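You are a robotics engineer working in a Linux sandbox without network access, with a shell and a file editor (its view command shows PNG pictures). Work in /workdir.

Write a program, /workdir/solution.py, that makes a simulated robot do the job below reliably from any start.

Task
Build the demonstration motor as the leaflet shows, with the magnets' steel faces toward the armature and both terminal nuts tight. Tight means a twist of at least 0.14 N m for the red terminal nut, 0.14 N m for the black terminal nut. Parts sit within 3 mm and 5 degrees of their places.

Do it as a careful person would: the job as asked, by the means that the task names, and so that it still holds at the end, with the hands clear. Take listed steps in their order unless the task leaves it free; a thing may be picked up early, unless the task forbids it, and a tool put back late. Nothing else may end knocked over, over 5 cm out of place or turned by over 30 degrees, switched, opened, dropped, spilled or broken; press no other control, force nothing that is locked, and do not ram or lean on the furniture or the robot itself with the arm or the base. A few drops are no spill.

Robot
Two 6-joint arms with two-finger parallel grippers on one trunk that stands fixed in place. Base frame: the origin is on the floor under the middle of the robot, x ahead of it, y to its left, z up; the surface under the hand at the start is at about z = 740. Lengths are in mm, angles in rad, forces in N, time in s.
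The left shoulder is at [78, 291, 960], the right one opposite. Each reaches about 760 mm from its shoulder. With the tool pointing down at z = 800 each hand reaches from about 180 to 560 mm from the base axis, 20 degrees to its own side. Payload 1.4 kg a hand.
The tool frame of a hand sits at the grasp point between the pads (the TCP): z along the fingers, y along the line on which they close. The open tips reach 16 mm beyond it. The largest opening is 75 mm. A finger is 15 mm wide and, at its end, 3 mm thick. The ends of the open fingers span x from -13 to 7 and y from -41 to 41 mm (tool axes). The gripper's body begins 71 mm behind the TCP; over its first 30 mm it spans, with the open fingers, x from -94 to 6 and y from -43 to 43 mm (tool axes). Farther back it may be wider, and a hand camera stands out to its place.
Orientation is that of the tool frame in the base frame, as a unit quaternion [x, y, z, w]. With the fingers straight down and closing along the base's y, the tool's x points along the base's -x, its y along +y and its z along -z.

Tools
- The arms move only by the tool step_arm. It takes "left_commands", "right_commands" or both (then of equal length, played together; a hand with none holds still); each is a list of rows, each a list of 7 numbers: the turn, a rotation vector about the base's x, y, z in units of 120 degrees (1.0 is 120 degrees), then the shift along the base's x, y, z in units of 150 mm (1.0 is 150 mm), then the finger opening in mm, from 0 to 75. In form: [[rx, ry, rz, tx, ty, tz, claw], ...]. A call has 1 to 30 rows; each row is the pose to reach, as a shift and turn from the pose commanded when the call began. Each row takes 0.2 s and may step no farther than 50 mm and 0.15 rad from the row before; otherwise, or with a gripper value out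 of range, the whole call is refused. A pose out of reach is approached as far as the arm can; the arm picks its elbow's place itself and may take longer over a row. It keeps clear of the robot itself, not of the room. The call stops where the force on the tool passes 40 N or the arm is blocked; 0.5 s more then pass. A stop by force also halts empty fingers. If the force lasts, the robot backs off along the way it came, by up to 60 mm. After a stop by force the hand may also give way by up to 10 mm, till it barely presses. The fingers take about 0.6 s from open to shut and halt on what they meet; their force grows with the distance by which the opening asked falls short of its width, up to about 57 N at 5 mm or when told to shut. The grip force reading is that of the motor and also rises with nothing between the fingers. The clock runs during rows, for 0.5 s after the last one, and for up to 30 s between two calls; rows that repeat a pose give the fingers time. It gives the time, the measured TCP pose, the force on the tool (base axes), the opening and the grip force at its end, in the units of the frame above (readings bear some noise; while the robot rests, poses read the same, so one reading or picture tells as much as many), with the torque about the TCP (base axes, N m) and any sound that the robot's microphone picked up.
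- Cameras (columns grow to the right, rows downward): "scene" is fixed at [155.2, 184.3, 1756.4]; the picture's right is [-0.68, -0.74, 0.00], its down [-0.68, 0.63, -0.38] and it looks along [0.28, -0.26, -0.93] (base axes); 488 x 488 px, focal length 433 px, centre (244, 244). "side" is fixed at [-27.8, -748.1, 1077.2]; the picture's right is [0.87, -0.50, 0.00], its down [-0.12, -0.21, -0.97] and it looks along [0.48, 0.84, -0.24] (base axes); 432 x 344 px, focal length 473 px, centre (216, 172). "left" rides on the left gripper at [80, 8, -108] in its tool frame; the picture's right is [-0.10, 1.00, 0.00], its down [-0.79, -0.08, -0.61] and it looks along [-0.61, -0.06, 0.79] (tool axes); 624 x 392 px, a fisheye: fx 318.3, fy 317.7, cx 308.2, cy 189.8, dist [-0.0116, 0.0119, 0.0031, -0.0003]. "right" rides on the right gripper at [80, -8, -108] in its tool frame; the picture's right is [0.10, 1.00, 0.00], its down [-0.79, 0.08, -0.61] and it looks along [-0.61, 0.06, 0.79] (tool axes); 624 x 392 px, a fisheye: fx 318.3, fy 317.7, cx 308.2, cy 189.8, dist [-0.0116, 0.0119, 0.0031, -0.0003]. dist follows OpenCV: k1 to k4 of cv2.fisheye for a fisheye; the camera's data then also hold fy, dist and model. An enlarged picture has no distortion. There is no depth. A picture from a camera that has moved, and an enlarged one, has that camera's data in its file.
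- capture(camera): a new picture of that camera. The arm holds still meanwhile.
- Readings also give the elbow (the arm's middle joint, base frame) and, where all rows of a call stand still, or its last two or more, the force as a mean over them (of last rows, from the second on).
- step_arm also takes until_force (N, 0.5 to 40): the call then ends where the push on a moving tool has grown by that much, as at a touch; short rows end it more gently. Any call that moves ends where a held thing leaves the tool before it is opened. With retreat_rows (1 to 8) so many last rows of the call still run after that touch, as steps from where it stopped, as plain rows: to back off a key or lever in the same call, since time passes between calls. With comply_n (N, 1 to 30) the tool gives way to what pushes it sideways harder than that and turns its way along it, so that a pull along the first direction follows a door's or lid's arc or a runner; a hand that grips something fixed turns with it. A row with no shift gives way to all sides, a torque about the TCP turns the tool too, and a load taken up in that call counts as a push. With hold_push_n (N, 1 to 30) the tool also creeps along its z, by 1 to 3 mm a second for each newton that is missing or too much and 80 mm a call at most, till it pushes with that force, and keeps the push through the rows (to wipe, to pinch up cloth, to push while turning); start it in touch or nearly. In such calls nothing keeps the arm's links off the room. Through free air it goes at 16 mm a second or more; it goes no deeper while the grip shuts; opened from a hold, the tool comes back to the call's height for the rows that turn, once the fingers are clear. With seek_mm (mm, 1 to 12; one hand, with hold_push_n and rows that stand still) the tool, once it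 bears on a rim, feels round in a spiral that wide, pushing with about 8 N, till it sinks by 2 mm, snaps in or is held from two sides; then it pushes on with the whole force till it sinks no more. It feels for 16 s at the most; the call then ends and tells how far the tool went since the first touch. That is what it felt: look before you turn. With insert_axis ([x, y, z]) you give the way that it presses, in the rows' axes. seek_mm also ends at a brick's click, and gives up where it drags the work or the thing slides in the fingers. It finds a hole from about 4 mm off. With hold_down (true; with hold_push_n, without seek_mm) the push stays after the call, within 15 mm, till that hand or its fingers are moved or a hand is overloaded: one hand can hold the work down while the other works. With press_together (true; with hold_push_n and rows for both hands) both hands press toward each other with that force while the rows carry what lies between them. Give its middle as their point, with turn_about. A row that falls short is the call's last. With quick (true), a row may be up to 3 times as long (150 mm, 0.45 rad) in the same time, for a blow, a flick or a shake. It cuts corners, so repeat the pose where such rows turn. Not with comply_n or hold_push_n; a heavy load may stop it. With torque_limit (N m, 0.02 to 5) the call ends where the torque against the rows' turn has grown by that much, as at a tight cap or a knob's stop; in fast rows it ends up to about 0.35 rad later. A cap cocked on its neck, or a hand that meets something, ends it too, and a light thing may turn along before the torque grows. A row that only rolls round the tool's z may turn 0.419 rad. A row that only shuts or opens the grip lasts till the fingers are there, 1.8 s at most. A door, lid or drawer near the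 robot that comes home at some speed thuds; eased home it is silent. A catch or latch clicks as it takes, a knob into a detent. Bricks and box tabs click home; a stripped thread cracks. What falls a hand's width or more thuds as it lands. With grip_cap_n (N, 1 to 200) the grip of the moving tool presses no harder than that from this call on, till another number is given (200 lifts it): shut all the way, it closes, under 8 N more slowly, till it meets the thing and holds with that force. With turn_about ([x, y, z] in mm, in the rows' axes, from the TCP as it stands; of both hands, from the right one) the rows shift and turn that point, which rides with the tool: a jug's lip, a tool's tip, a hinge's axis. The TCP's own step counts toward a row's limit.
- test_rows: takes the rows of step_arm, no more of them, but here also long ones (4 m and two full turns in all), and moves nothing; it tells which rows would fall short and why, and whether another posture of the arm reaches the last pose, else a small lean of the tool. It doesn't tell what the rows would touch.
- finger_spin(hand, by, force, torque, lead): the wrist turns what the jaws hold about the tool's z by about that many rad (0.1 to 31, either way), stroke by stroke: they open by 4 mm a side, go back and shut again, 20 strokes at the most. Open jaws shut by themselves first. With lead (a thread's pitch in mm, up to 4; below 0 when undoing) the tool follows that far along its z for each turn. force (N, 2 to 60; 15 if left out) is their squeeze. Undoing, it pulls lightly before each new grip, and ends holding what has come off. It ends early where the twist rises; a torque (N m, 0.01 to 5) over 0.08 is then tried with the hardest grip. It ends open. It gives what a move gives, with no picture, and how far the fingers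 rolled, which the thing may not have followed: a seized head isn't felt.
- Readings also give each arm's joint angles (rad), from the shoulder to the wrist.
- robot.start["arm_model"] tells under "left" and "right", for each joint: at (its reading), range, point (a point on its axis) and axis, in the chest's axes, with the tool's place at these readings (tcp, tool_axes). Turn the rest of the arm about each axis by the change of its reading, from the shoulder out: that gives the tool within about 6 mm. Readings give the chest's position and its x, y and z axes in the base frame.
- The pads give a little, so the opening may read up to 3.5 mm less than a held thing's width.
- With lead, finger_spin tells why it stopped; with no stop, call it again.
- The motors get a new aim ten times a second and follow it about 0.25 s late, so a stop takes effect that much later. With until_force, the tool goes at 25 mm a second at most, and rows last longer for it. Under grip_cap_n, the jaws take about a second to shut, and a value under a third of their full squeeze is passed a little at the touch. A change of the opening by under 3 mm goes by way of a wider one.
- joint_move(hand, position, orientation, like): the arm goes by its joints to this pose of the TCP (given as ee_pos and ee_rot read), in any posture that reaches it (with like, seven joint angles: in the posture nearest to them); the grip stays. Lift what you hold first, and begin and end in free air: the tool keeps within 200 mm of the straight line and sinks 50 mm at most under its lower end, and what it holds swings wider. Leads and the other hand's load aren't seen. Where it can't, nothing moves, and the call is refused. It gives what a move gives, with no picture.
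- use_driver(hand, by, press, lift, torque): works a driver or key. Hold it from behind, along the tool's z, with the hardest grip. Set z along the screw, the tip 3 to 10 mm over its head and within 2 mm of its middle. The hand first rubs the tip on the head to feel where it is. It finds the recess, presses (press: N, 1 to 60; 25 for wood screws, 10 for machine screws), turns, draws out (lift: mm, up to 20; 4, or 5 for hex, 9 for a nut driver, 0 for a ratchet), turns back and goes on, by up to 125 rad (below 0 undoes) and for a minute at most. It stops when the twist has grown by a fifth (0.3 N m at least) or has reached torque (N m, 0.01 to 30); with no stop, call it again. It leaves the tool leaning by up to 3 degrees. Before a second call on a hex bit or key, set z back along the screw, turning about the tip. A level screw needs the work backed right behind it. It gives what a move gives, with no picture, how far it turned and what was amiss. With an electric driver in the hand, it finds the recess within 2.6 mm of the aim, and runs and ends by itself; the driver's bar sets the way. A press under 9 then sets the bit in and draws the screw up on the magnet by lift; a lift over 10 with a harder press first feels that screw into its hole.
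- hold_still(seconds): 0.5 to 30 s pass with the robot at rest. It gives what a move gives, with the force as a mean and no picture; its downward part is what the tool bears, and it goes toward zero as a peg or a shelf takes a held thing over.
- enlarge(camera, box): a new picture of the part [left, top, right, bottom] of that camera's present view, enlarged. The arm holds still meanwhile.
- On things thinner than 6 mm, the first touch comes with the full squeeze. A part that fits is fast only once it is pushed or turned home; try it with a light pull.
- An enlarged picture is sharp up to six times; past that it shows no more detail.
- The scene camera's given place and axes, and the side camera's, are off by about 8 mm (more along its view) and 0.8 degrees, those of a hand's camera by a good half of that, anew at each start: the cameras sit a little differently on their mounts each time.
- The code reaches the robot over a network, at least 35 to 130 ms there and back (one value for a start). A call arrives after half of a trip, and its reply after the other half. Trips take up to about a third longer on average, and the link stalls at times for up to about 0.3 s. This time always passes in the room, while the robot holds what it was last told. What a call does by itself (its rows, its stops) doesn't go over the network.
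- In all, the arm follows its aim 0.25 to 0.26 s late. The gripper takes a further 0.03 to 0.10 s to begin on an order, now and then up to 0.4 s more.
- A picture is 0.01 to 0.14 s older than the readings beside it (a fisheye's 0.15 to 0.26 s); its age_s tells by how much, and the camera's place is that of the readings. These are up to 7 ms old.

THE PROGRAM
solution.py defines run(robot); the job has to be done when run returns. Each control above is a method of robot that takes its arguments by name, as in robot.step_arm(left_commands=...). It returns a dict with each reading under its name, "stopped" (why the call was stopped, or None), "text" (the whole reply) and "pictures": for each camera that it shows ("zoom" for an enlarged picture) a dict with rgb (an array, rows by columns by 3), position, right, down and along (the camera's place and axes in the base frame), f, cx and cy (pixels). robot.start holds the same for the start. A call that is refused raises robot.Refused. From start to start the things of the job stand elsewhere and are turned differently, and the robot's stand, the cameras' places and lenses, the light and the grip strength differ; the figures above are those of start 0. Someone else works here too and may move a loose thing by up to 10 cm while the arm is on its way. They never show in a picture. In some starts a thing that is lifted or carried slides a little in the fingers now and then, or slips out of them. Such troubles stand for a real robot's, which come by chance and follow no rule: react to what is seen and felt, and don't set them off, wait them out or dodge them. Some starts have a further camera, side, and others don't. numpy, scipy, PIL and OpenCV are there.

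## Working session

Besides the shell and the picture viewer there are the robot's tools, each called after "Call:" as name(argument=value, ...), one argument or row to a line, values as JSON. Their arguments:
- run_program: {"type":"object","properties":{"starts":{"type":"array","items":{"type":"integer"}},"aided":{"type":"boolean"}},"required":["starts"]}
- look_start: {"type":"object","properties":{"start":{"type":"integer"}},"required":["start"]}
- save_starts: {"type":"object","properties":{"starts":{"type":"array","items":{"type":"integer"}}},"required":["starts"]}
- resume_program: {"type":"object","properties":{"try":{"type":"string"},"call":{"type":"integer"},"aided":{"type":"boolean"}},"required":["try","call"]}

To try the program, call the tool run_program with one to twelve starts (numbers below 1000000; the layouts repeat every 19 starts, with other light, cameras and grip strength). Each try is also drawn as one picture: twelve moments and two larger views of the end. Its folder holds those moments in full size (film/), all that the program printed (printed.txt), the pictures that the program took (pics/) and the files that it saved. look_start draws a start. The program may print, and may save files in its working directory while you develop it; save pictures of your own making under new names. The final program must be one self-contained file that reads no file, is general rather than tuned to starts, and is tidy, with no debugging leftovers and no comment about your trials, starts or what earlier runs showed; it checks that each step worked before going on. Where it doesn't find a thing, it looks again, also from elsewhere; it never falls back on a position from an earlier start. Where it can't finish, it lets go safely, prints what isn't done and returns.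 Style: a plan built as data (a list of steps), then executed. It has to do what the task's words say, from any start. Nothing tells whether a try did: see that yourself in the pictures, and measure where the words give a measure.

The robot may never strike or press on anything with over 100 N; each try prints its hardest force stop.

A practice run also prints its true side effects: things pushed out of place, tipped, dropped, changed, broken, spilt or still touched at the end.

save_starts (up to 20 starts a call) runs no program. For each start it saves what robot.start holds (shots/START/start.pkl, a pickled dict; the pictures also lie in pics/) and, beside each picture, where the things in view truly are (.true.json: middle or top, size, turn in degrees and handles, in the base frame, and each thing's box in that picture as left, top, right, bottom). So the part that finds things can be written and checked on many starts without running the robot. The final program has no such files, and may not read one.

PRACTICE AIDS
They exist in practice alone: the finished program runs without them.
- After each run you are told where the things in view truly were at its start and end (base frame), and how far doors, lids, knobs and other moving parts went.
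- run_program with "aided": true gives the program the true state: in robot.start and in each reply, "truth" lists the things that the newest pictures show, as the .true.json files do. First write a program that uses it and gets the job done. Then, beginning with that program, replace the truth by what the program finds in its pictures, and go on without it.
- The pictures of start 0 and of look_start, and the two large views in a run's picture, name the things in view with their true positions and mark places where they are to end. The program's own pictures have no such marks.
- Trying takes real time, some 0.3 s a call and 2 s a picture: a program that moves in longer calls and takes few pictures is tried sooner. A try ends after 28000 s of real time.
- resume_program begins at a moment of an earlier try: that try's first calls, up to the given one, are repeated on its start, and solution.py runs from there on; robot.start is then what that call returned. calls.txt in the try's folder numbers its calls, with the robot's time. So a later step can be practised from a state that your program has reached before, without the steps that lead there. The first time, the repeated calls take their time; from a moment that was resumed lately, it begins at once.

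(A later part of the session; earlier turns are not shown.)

```bash
cd /workdir && cat src/e_hand.py src/g_bench.py
```

```text
# ----------------------------------------------------------------------------
# One arm with its gripper and camera
# ----------------------------------------------------------------------------

class Trouble(Exception):
    """Something did not go as planned, and the step has to look again."""


class OutOfReach(Trouble):
    """The arm cannot go where it was meant to."""


PARKING = ((126, 32, -25), (150, 38, -20), (170, 40, -15), (200, 50, -10), (240, 60, 0))


class Hand:
    def __init__(self, robot, name, estimate):
        self.robot, self.name = robot, name
        self.side = 1 if name == 'left' else -1
        self.chain = Chain(robot.start['arm_model'][name], np.array(robot.start['chest position']))
        self.read(robot.start)
        self.aim, self.claw, self.parked, self.failures = self.reading, 75.0, False, []
        mount = inv(self.reading) @ Picture(robot.start['pictures'][name]).told
        self.arm = TrueArm(estimate, self.chain, mount)

    def read(self, reply):
        def get(what):
            return np.array(reply[f'{self.name}_{what}'], float)
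        self.reading = pose(get('ee_pos'), Rotation.from_quat(get('ee_rot')).as_matrix())
        self.q = self.chain.inverse(self.reading)[0]
        self.opening, self.moment = float(get('opening')), get('moment')
        return reply

    @property
    def tool(self):
        """Where the tool truly is."""
        return self.arm.tool(self.q)

    @property
    def camera(self):
        return self.tool @ self.arm.est.value[self.arm.mount]

    def body(self):
        """The gripper's shapes where they hide things from a camera."""
        tool = self.tool
        return [(PALM, tool, 2.0)] + [(finger, tool @ pose((0, side * self.opening / 2, 0)), 1.3)
                                      for side, finger in FINGERS.items()]

    def outlines(self):
        """Sets of points whose hulls hold the gripper and the links."""
        chain, frames = self.chain, self.chain.frames(self.q)
        joints = [apply(frames[j], chain.points[j]) for j in range(1, 5)]
        ball = 60.0 * np.vstack([np.eye(3), -np.eye(3), unit(np.mgrid[-1:2:2, -1:2:2, -1:2:2].reshape(3, -1).T)])
        links = [np.vstack([a + ball, b + ball]) for a, b in zip(joints, joints[1:])]
        return links + [(apply(self.tool, gripper(0, 75))[:, None] + 0.3 * ball).reshape(-1, 3)]

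    def rows(self, path, claws):
        rows, last = [], np.zeros(3)
        for P, claw in zip(path, claws):
            twist = turn_of(P[:3, :3] @ self.aim[:3, :3].T)
            last = min(twist, twist - 2 * np.pi * unit(twist), key=lambda v: np.linalg.norm(v - last))
            rows.append(np.r_[last / np.radians(120), (P - self.aim)[:3, 3] / 150, min(claw, 75)].tolist())
        return {f'{self.name}_commands': rows}

    def play(self, path, claws=None, **options):
        """Sends motor poses as rows, and tells whether they ran to their end without meeting a torque limit.

        self.aim follows the pose that the robot was last told."""
        steps, last = [], self.aim
        for P, claw in zip(path, [self.claw] * len(path) if claws is None else claws):
            step = gap(last, P)
            count = int(max(np.linalg.norm(step[:3]) / 48, np.linalg.norm(step[3:]) / 0.147)) + 1
            steps += [(last @ nudge(step * (k + 1) / count), claw) for k in range(count)]
            last = P
        self.parked = False
        for first in range(0, len(steps), 30):
            reply = self.read(self.robot.step_arm(**self.rows(*zip(*steps[first:first + 30])), **options))
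            self.aim, self.claw = steps[first:first + 30][-1]
            if reply['stopped']:
                self.aim = self.reading
                if 'torque grew' in reply['stopped']:
                    return False
                raise Trouble(reply['stopped'])
        return True

    def motor(self, T):
        return self.chain.forward(self.arm.angles(T))

    def follow(self, path, **options):
        """Goes through these true poses, one to a row."""
        return self.play([self.motor(T) for T in path], **options)

    def paced(self, path, step=38.0):
        """Rows from the present aim along a dense path of motor poses, with gentle ends."""
        path = [self.aim] + list(path)
        steps = np.array([gap(A, B) for A, B in zip(path, path[1:])])
        cost = np.maximum(np.linalg.norm(steps[:, :3], axis=1) / step, np.linalg.norm(steps[:, 3:], axis=1) / 0.125)
        along = np.r_[0, np.cumsum(cost + 1e-9)]
        count = int(np.ceil(along[-1])) + 1
        pace = np.minimum(1.0, 0.5 * np.minimum(np.arange(1, count + 1), np.arange(count, 0, -1)))
        rows = []
        for s in np.cumsum(pace) / pace.sum() * along[-1]:
            k = min(np.searchsorted(along, s) - 1, len(steps) - 1)
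            rows.append(path[k] @ nudge(steps[k] * (s - along[k]) / (along[k + 1] - along[k])))
        return rows

    def slide(self, *path, step=25.0):
        """Goes straight from one true pose to the next."""
        rows = self.paced([self.motor(T) for T in path], step)
        self.play(rows + rows[-1:])

    def descend(self, T, heights, step=4.0):
        """Comes down to T by way of these heights above it, making up at each for how the arm trails."""
        trim = np.zeros(3)
        for height in heights:
            self.slide(pose(trim) @ backed(T, height), step=step)
            miss = backed(T, height)[:3, 3] - self.tool[:3, 3]
            trim += np.clip(miss, -8, 8)
        if np.linalg.norm(miss) > 10:
            self.failures.append(T)
            raise Trouble(f'something is in the way of the {self.name} hand')
        return trim

    def bend(self, angles, **options):
        """Goes through these motor angles, one set to a row."""
        return self.play([self.chain.forward(q) for q in angles], **options)

    def lag(self):
        return self.chain.inverse(self.aim)[0] - self.q

    def raised(self, q, height):
        """Motor angles with the tool higher: straight up as far as the arm reaches, then from the shoulder."""
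        if height <= 0:
            return q
        steps = np.linspace(0, height, 12)
        poses = np.repeat(self.chain.forward(q)[None], len(steps), 0)
        poses[:, 2, 3] += steps
        angles, room = self.chain.inverse(poses)
        k = int(np.cumprod(room[1:] > min(0.06, room[0]) - 1e-3).sum())
        q = angles[k] if k else q.copy()
        q[1] -= (height - steps[k]) / abs(self.chain.jacobian(q)[2, 1])
        return q

    def rise(self, height, step=12.0):
        q = self.chain.inverse(self.aim)[0]
        self.play(self.paced([self.chain.forward(self.raised(q, h)) for h in np.linspace(0, height, 6)[1:]], step))

    def route(self, q0, q1, points, relief, margin=14, headroom=18):
        """Motor angles from q0 to q1 that lift these points of the tool over what stands on the table."""
        line = [q0 + s * (q1 - q0) for s in np.linspace(0, 1, 31)]
        lift, path = np.zeros(len(line)), line
        for _ in range(3):
            tools = np.array([self.arm.tool(q) for q in path])
            need = ndimage.maximum_filter1d(lift + headroom - relief.clearance(apply(tools, points), margin), 3)
            need = np.minimum(np.maximum.accumulate(need), np.maximum.accumulate(need[::-1])[::-1])
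            if (need < lift + 2).all():
                break
            lift = np.clip(np.maximum(lift, need), 0, 160)
            path = [self.raised(q, h) for q, h in zip(line, lift)]
        up = [self.raised(q0, h) for h in np.linspace(0, lift[0], 6)[1:-1]]
        down = [self.raised(q1, h) for h in np.linspace(lift[-1], 0, 6)[1:]]
        return up + path + down

    def way_to(self, T, relief, points, then=()):
        """Rows to the true pose T over whatever is in the way, if the arm can follow them and go on to then."""
        path = self.route(self.chain.inverse(self.aim)[0], self.arm.angles(T), points, relief)
        rows = self.paced([self.chain.forward(q) for q in path])
        tested = [rows[int(k)] for k in np.linspace(0, len(rows) - 1, min(len(rows), 30 - len(then)))]
        tested += [self.motor(P) for P in then]
        if 'every row is in reach' not in self.robot.test_rows(**self.rows(tested, [self.claw] * len(tested)))['text']:
            self.failures.append(T)
            raise OutOfReach(f'the {self.name} arm does not reach there')
        return rows

    def travel(self, T, relief, claw=None, load=np.zeros((0, 3)), then=()):
        """Goes to a true pose. An empty hand in free air rests close to its aim, which a stop may have shifted."""
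        claw = self.claw if claw is None else claw
        rows = self.way_to(T, relief, np.vstack([gripper(0, min(75, max(claw, self.opening))), load]), then)
        rows += rows[-1:] * 2
        self.play(rows, [self.claw if k < 3 < len(rows) - 4 else claw for k in range(len(rows))])
        shift, twist = np.linalg.norm(gap(self.aim, self.reading).reshape(2, 3), axis=1)
        if shift > 28 or (not len(load) and (shift > 6.5 or twist > 0.026)):
            self.aim = self.reading
        if shift > 28:
            self.failures.append(T)
            raise OutOfReach(f'the {self.name} arm fell short')

    def park(self, relief):
        """Tucks the hand in beside its shoulder, out of the way of the other arm and of the scene camera."""
        for x, y, z in PARKING:
            with suppress(OutOfReach):
                if not self.parked:
                    self.travel(pose(self.chain.foot + [x, self.side * y, z], tool_rot(self.side * 1.55)), relief)
                    self.parked = True

    def shut(self, force=200):
        self.play([self.aim] * 4, [0.0] * 4, grip_cap_n=force)

    def release(self, play):
        """Takes the strain off the arm, and opens the fingers by so much."""
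        claw = min(75.0, self.opening + play)
        self.play([self.reading] * 6, [self.claw] * 3 + [claw] * 3)

    def vantage(self, point, distance, relief, yaw=0.0, lean=0.25, roll=0.0):
        """A pose within reach and clear of things, from which the hand's camera faces a point."""
        ahead = unit((point - self.chain.foot) * [1, 1, 0])
        rot = tool_rot(np.arctan2(ahead[1], ahead[0]) + yaw, lean, roll)
        place = point - rot @ (distance * unit([-0.45, 0, 1]) + self.arm.est.value[self.arm.mount][:3, 3])
        shifts = [(back, up) for back in range(-60, 260, 10) for up in range(-40, 100, 10)]
        poses = np.array([pose(place - back * ahead + up * UP, rot) for back, up in shifts])
        good = (self.arm.room(poses)[1] > 0.08) & (relief.clearance(apply(poses, gripper(0, 75)), 30) > 15)
        return poses[np.where(good, np.linalg.norm(shifts, axis=1), np.inf).argmin()] if good.any() else None

    def look(self, points, border=12):
        """An enlarged picture of these points from the hand's camera."""
        rays = apply(inv(self.camera), points)
        angle = np.arctan2(np.linalg.norm(rays[:, :2], axis=1), rays[:, 2])
        data = self.robot.start['pictures'][self.name]
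        uv = unit(rays[:, :2]) * angle[:, None] * data['f'] + [data['cx'], data['cy']]
        picture = enlarged(self.robot, self.name, uv, border, 330)
        picture.T = self.camera
        return picture

    def see_fingertips(self):
        """Learns how the camera sits on the hand from where it sees the wide open fingertips."""
        picture = self.look(apply(self.tool, FINGERTIPS.p), 25)
        fit = fit_edges(picture, FINGERTIPS, self.tool, spread((5, 5, 7), 0.5))
        if fit.share > 0.7:
            self.arm.learn_mount(inv(picture.T) @ fit.T, fit.info)


def enlarged(robot, camera, uv, border, widest):
    """An enlarged picture of a square around these pixels of the camera."""
    first = robot.start['pictures'][camera]['rgb']
    size = np.array(np.shape(first)[1::-1])
    low, high = np.clip(uv.min(0), 0, size), np.clip(uv.max(0), 0, size)
    width = int(np.clip((high - low).max() + 2 * border, size[0] / 6, widest))
    corner = np.clip((low + high - width) / 2, 0, size - width).astype(int)
    box = [int(v) for v in (*corner, *corner + width)]
    return Picture(robot.enlarge(camera=camera, box=box)['pictures']['zoom'], white_balance(first))


def mosaic(robot, count=3):
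    """The scene camera's whole view, put together from enlarged pieces of equal exposure."""
    first = robot.start['pictures']['scene']['rgb']
    rows, columns = np.shape(first)[:2]
    du, dv = (columns - 2) // count, (rows - 2) // count
    boxes = [[i * du, j * dv, (i + 1) * du + 2, (j + 1) * dv + 2] for j in range(count) for i in range(count)]
    pieces = [robot.enlarge(camera='scene', box=box)['pictures']['zoom'] for box in boxes]
    corners = np.rint([(pieces[0]['cy'] - p['cy'], pieces[0]['cx'] - p['cx']) for p in pieces]).astype(int)
    whole = np.zeros((*(corners[-1] + np.shape(pieces[-1]['rgb'])[:2]), 3), np.float32)
    for piece, (j, i) in zip(pieces, corners):
        rgb = np.asarray(piece['rgb'], np.float32) + 0.01
        patch = whole[j:j + rgb.shape[0], i:i + rgb.shape[1]]
        shared = patch > 0
        patch[:] = rgb * (patch[shared].sum() / rgb[shared].sum() if shared.any() else 1.0)
    return Picture(dict(pieces[0], rgb=whole), white_balance(first))


class Load:
    """A part in a hand; grip is the tool's pose in the part's frame."""

    def __init__(self, hand, kind, grip):
        self.hand, self.kind, self.grip, self.width = hand, kind, grip, hand.opening
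        self.cov = self.at_pads((1.2, 0.7, 0.8), 0.5)

    @property
    def T(self):
        return self.hand.tool @ inv(self.grip)

    def at_pads(self, shift, twist_deg):
        """A covariance of the part's pose that is given in the tool's axes, about the middle of the pads."""
        return carried(spread(shift, twist_deg), pose((0, 0, -10)) @ inv(self.grip))

    def points(self):
        return apply(inv(self.grip), self.kind.shape.p[::5])

    def is_held(self):
        return self.hand.claw == 0 and self.hand.opening > max(3.0, 0.4 * self.width)

    def refit(self, picture, others):
        """Measures how the part sits between the fingers, where it may have slid; tells whether it is seen."""
        if not self.is_held():
            raise Trouble(f'the {self.kind.name} has left the fingers')
        shape, others, tool = self.kind.shape, self.hand.body() + others, self.hand.tool
        down = tool[:3, :3] @ unit(-tool[2, :3] * [1, 0, 1])

        def fitted(T, cov):
            return fit_edges(picture, shape, T, cov, others)

        fit = fitted(self.T, self.cov)
        slid = max((fitted(pose(way * down) @ self.T, self.at_pads((3.0, 0.7, 3.0), (0.5, 6.0, 0.5)))
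                    for way in ((0, -6, 6, 12, 18, 24) if fit.share < 0.72 else (0, 5))), key=lambda fit: fit.share)
        if slid.share > fit.share + 0.14:
            fit = fitted(slid.T, self.at_pads((1.2, 0.7, 1.2), (0.5, 3.0, 0.5)))
        if fit.share > 0.4:
            self.grip, self.cov = inv(fit.T) @ tool, fit.cov + self.at_pads(0.15, 0.15)
        return fit.share > 0.4


# ----------------------------------------------------------------------------
# What is where on the table
# ----------------------------------------------------------------------------

SURE = 0.42
KIT = {ARMATURE: 1, POST: 2, RED_MAGNET: 1, BLUE_MAGNET: 1, HOLDER: 2, RED_NUT: 1, BLACK_NUT: 1}


class Thing:
    def __init__(self, kind, T):
        self.kind, self.T = kind, T


class Bench:
    """The base's pose, the loose parts, the seated parts (in the base's frame) and the fixtures."""

    def __init__(self, robot):
        self.robot, self.estimate = robot, Estimate()
        self.hands = [Hand(robot, name, self.estimate) for name in HANDS]
        self.scene = self.estimate.fixed_camera(Picture(robot.start['pictures']['scene']).told)
        self.ground = np.full(MAP_SIZE, 80, np.uint8)
        self.base, self.loose, self.seated, self.fixtures, self.phantoms = None, [], {}, [], []

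    def mounted(self, base, but=None):
        parts = [(seat.kind.shape, base @ T) for seat, T in self.seated.items() if seat is not but]
        return [(BASE.shape, base)] + parts

    def items(self, but=None):
        """The shape and pose of everything but one loose thing, one seat's part or the base with all on it."""
        loose = [(thing.kind.shape, thing.T) for thing in self.loose if thing is not but]
        return self.fixtures + loose + ([] if self.base is None or but is BASE else self.mounted(self.base, but))

    def relief(self, but=None):
        return Relief(self.items(but), self.ground)

    def around(self, T, but=None):
        """The shapes near a pose, which may hide it from a camera."""
        return [(shape, P, 0.0 if shape is BASE.shape else 0.8) for shape, P in self.items(but)
                if np.linalg.norm((P - T)[:2, 3]) < shape.radius + 130]

    def on_base(self, point):
        return self.base is not None and (np.abs(apply(inv(self.base), point)[:2]) < BASE_HALF).all()

    def support(self, kind, point):
        """The height on which a kind may lie near a point, and its poses on a fixture if one may be there."""
        known = [np.linalg.norm(T[:2, 3] - point[:2]) for shape, T in self.fixtures if shape is kind.fixture]
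        perch = kind.perch if len(known) < KIT.get(kind, 1) or min(known) < 32 else []
        return TABLE + DECK * (kind is not BASE and self.on_base(point)), perch

    # The whole table, from the scene camera or from a raised hand

    def overview(self, picture):
        """Maps the table's bounds from a scene picture, and gives the pixels where parts may be."""
        picture.T = self.scene(self.estimate)[0]
        arms = filled(picture, [points for hand in self.hands for points in hand.outlines()])
        allowed, self.ground = table_map(picture, arms)
        return allowed

    def open_table(self, picture, hand):
        """The pixels of a hand's picture where parts may be."""
        uv = np.moveaxis(np.mgrid[:picture.size[0], :picture.size[1]], 0, -1).reshape(-1, 2)
        free = Relief([], self.ground).under(picture.on_level(uv, TABLE + 10), 1) < TABLE + 85
        fingers = filled(picture, [apply(T, solid[2]) for shape, T, _ in hand.body() for solid in shape.solids], 5)
        return free.reshape(picture.size).T & ~fingers

    def find_base(self, picture, allowed):
        """Looks for the base where it was and all over the picture."""
        starts = [fit.T for fit in search(picture, allowed, BASE, [], self.support, 2)[:3]]
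        fits = []
        for T in starts + ([] if self.base is None else [self.base]):
            parts = [(shape, P, 1.0) for shape, P in self.mounted(T)[1:]]
            fits.append(judged_fit(picture, BASE.shape, T, level_spread(T, 2.5, 0.4, 0.3, 2.0), parts))
        self.base = levelled(best_of(fits).T) if best_of(fits).worth > SURE else None

    def find_parts(self, picture, allowed, kinds, hiding=(), finder=search, seat=None):
        """Adds the parts that the picture shows and that are not yet accounted for; one may be at that seat."""
        for shape, T in self.items():
            allowed = allowed & ~explained(picture, shape, T)
        for kind in kinds:
            others = list(hiding) + [(shape, T, 0.0) for shape, T in self.items()]
            fits = finder(picture, allowed, kind, others, self.support, 3 + KIT.get(kind, 0))
            if seat and seat.kind is kind and seat not in self.seated and self.base is not None:
                fits.append(self.fit_at(picture, seat))
            for fit in fits:
                fit.worth -= 0.2 * sum(thing.kind is kind and np.linalg.norm((thing.T - fit.T)[:2, 3]) < 15
                                       for thing in self.phantoms)
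            for fit in ranked(fits):
                if fit.worth < SURE or not self.missing(kind):
                    break
                if any(overlap(kind.shape, fit.T, shape, T) > 0.3 for shape, T in self.items()
                       if shape is not kind.fixture):
                    continue
                found = [(kind.shape, fit.T)]
                if kind is PLATE:
                    self.fixtures += found
                else:
                    self.loose.append(Thing(kind, fit.T))
                if is_perched(kind, fit.T) and self.support(kind, fit.T[:3, 3])[1]:
                    found.append(fixture_under(kind, fit.T))
                    self.fixtures = [(shape, T) for shape, T in self.fixtures
                                     if np.linalg.norm((T - fit.T)[:2, 3]) > 20] + found[1:]
                for shape, T in found:
                    allowed = allowed & ~explained(picture, shape, T)

    def find_on_top(self, picture, kind):
        """Adds a part that has come to rest on top of the seated ones, if the picture shows one."""
        relief = self.relief()
        allowed = filled(picture, [apply(T, shape.corners) for shape, T in self.mounted(self.base)[1:]], 12)
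        for shape, T in self.items():
            allowed &= ~explained(picture, shape, T, 0.5)

        def support(_, point):
            ray = point + np.linspace(0.08, 0, 80)[:, None] * (picture.T[:3, 3] - point)
            tops = relief.under(ray, 2)
            return tops[(ray[:, 2] < tops + 0.5).argmax()], []

        best = best_of(search(picture, allowed, kind, [(shape, T, 0.0) for shape, T in self.items()], support))
        if best.worth > SURE + 0.08:
            self.loose.append(Thing(kind, best.T))

    def missing(self, kind):
        known = [shape for shape, _ in self.items()].count(kind.shape)
        return max(0, KIT.get(kind, 1) - known)

    def wanted(self):
        return [kind for kind in KIT if self.missing(kind)]

    def fit_at(self, picture, seat):
        """A judged fit of a part that stands in or on its seat."""
        shape, T = seat.kind.shape, lifted(self.base @ seat.place, seat.depth / 2)
        return judged_fit(picture, shape, T, level_spread(T, 2.0, seat.depth / 2, 3.0, 3.0), self.around(T))

    def find_again(self, picture, allowed, thing):
        """Keeps a thing that still lies where it did, or whose place the picture does not show."""
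        shape, others = thing.kind.shape, self.around(thing.T)
        uv = picture.pixel(apply(thing.T, shape.corners))
        fit = judged_fit(picture, shape, thing.T, level_spread(thing.T, 2.0, 0.6, 0.3, 3.0), others)
        if fit.worth > SURE:
            self.loose.append(Thing(thing.kind, fit.T))
        elif (picture.at(allowed, uv) & picture.shows(uv)).mean() < 0.7:
            self.loose.append(thing)

    def survey(self, seat=None):
        """Finds everything anew with the scene camera; gives its picture, and the pixels of the open table."""
        picture = mosaic(self.robot)
        allowed = self.overview(picture)
        known, self.loose = self.loose, []
        self.fixtures = [item for item in self.fixtures if item[0] is not PLATE.shape]
        self.find_base(picture, allowed)
        for thing in known:
            self.find_again(picture, allowed, thing)
        self.find_parts(picture, allowed, [PLATE] + self.wanted(), seat=seat)
        if seat and self.missing(seat.kind):
            self.find_parts(picture, allowed, [seat.kind], finder=tumbled_search)
        return picture, allowed

    # Single things, close up

    def sight_base(self, hand, picture, hiding=(), doubt=1.0):
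        """The base's pose as this hand sees it, or None; the bench's own idea of it follows."""
        rng, fits = np.random.default_rng(0), []
        cov = level_spread(self.base, 3 * doubt, 1.5, 0.6, 1.5 * doubt)
        start, others = self.base, hand.body() + list(hiding) + self.around(self.base, BASE)
        while len(fits) < (2 if best_of(fits).worth > 0.6 else 8):
            for width in (cov, 0.3 * cov):
                parts = others + [(shape, T, 1.2) for shape, T in self.mounted(start)[1:]]
                fit = fit_edges(picture, BASE.shape, start, width, parts)
                start = fit.T
            fits.append(judged(picture, BASE.shape, fit, parts))
            scatter = np.linalg.cholesky(cov) @ rng.normal(size=6)
            start = self.base @ nudge(scatter * ([2, 2, 1, 1, 1, 2] if fits[1:] else 1))
        best = best_of(fits)
        if best.worth < 0.38:
            return None
        self.base = levelled(best.T)
        return best.T

    def sight_part(self, hand, thing):
        """A loose part's pose as this hand sees it from close by, or None."""
        kind, shape = thing.kind, thing.kind.shape
        picture = hand.look(apply(thing.T, shape.corners), 34)
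        others = hand.body() + self.around(thing.T, thing)

        def close_fit(T):
            return judged_fit(picture, shape, T, level_spread(T, 3.5, 1.2, 0.5, 3.0), others)

        guesses = [thing.T @ flip for flip in kind.flips]
        best = best_of(close_fit(T) for T in [thing.T] + [T for T in guesses if T[2, 2] > -0.9 or kind in NUTS])
        rivals = [free_fit(picture, kind, best.T, others)]
        if max(best.worth, rivals[0].worth) < 0.6 or rivals[0].worth > best.worth + 0.07:
            around = apply(thing.T, shape.middle) + np.c_[ring(shape.radius + 25, 12), np.zeros(12)]
            near = filled(picture, [around, apply(thing.T, shape.corners)], 20) & self.open_table(picture, hand)
            for other, T, _ in self.around(thing.T, thing):
                near &= ~explained(picture, other, T)
            found = best_of(close_fit(fit.T) for fit in search(picture, near, kind, others, self.support, 2)[:3])
            best = found if found.worth > best.worth + 0.03 else best
            rivals += tumbled_search(picture, near, kind, others, self.support, 1) if best.worth < 0.66 else []
        best = best_of(rivals) if best_of(rivals).worth > best.worth + 0.07 else best
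        return best.T if best.worth > 0.38 else None

    def sight_seat(self, hand, seat):
        """How the part at a seat stands in the base's frame, or None if none is there."""
        kind, shape = seat.kind, seat.kind.shape
        place = self.seated.get(seat, seat.place)
        picture = hand.look(np.vstack([apply(self.base @ place, shape.corners), self.deck_near(place)]), 5)
        base = self.sight_base(hand, picture, [(shape, self.base @ place, 1.5)])
        if base is None:
            raise Trouble('the base is not where it was')
        T, others = base @ place, hand.body() + self.around(base @ place, seat)

        def fitted(start, shift, tip):
            return judged_fit(picture, shape, start, spread(shift, tip), others)

        home = fitted(T, 0.6, 0.9)
        astray = best_of([fitted(lifted(T, share * seat.depth), 2.0, 3.0) for share in (0.0, 0.5, 1.0)]
                         + [fitted(T @ flip, 0.6, 0.9) for flip in kind.flips])
        best = astray if astray.worth > home.worth + 0.08 else home
        return inv(base) @ best.T if best.worth > 0.33 else None

    def deck_near(self, place):
        return apply(self.base, np.c_[np.clip(place[:2, 3] + ring(65, 8), (-95, -70), BASE_HALF), np.full(8, DECK)])


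def levelled(T):
    return flat(T[0, 3], T[1, 3], yaw_of(T))
```

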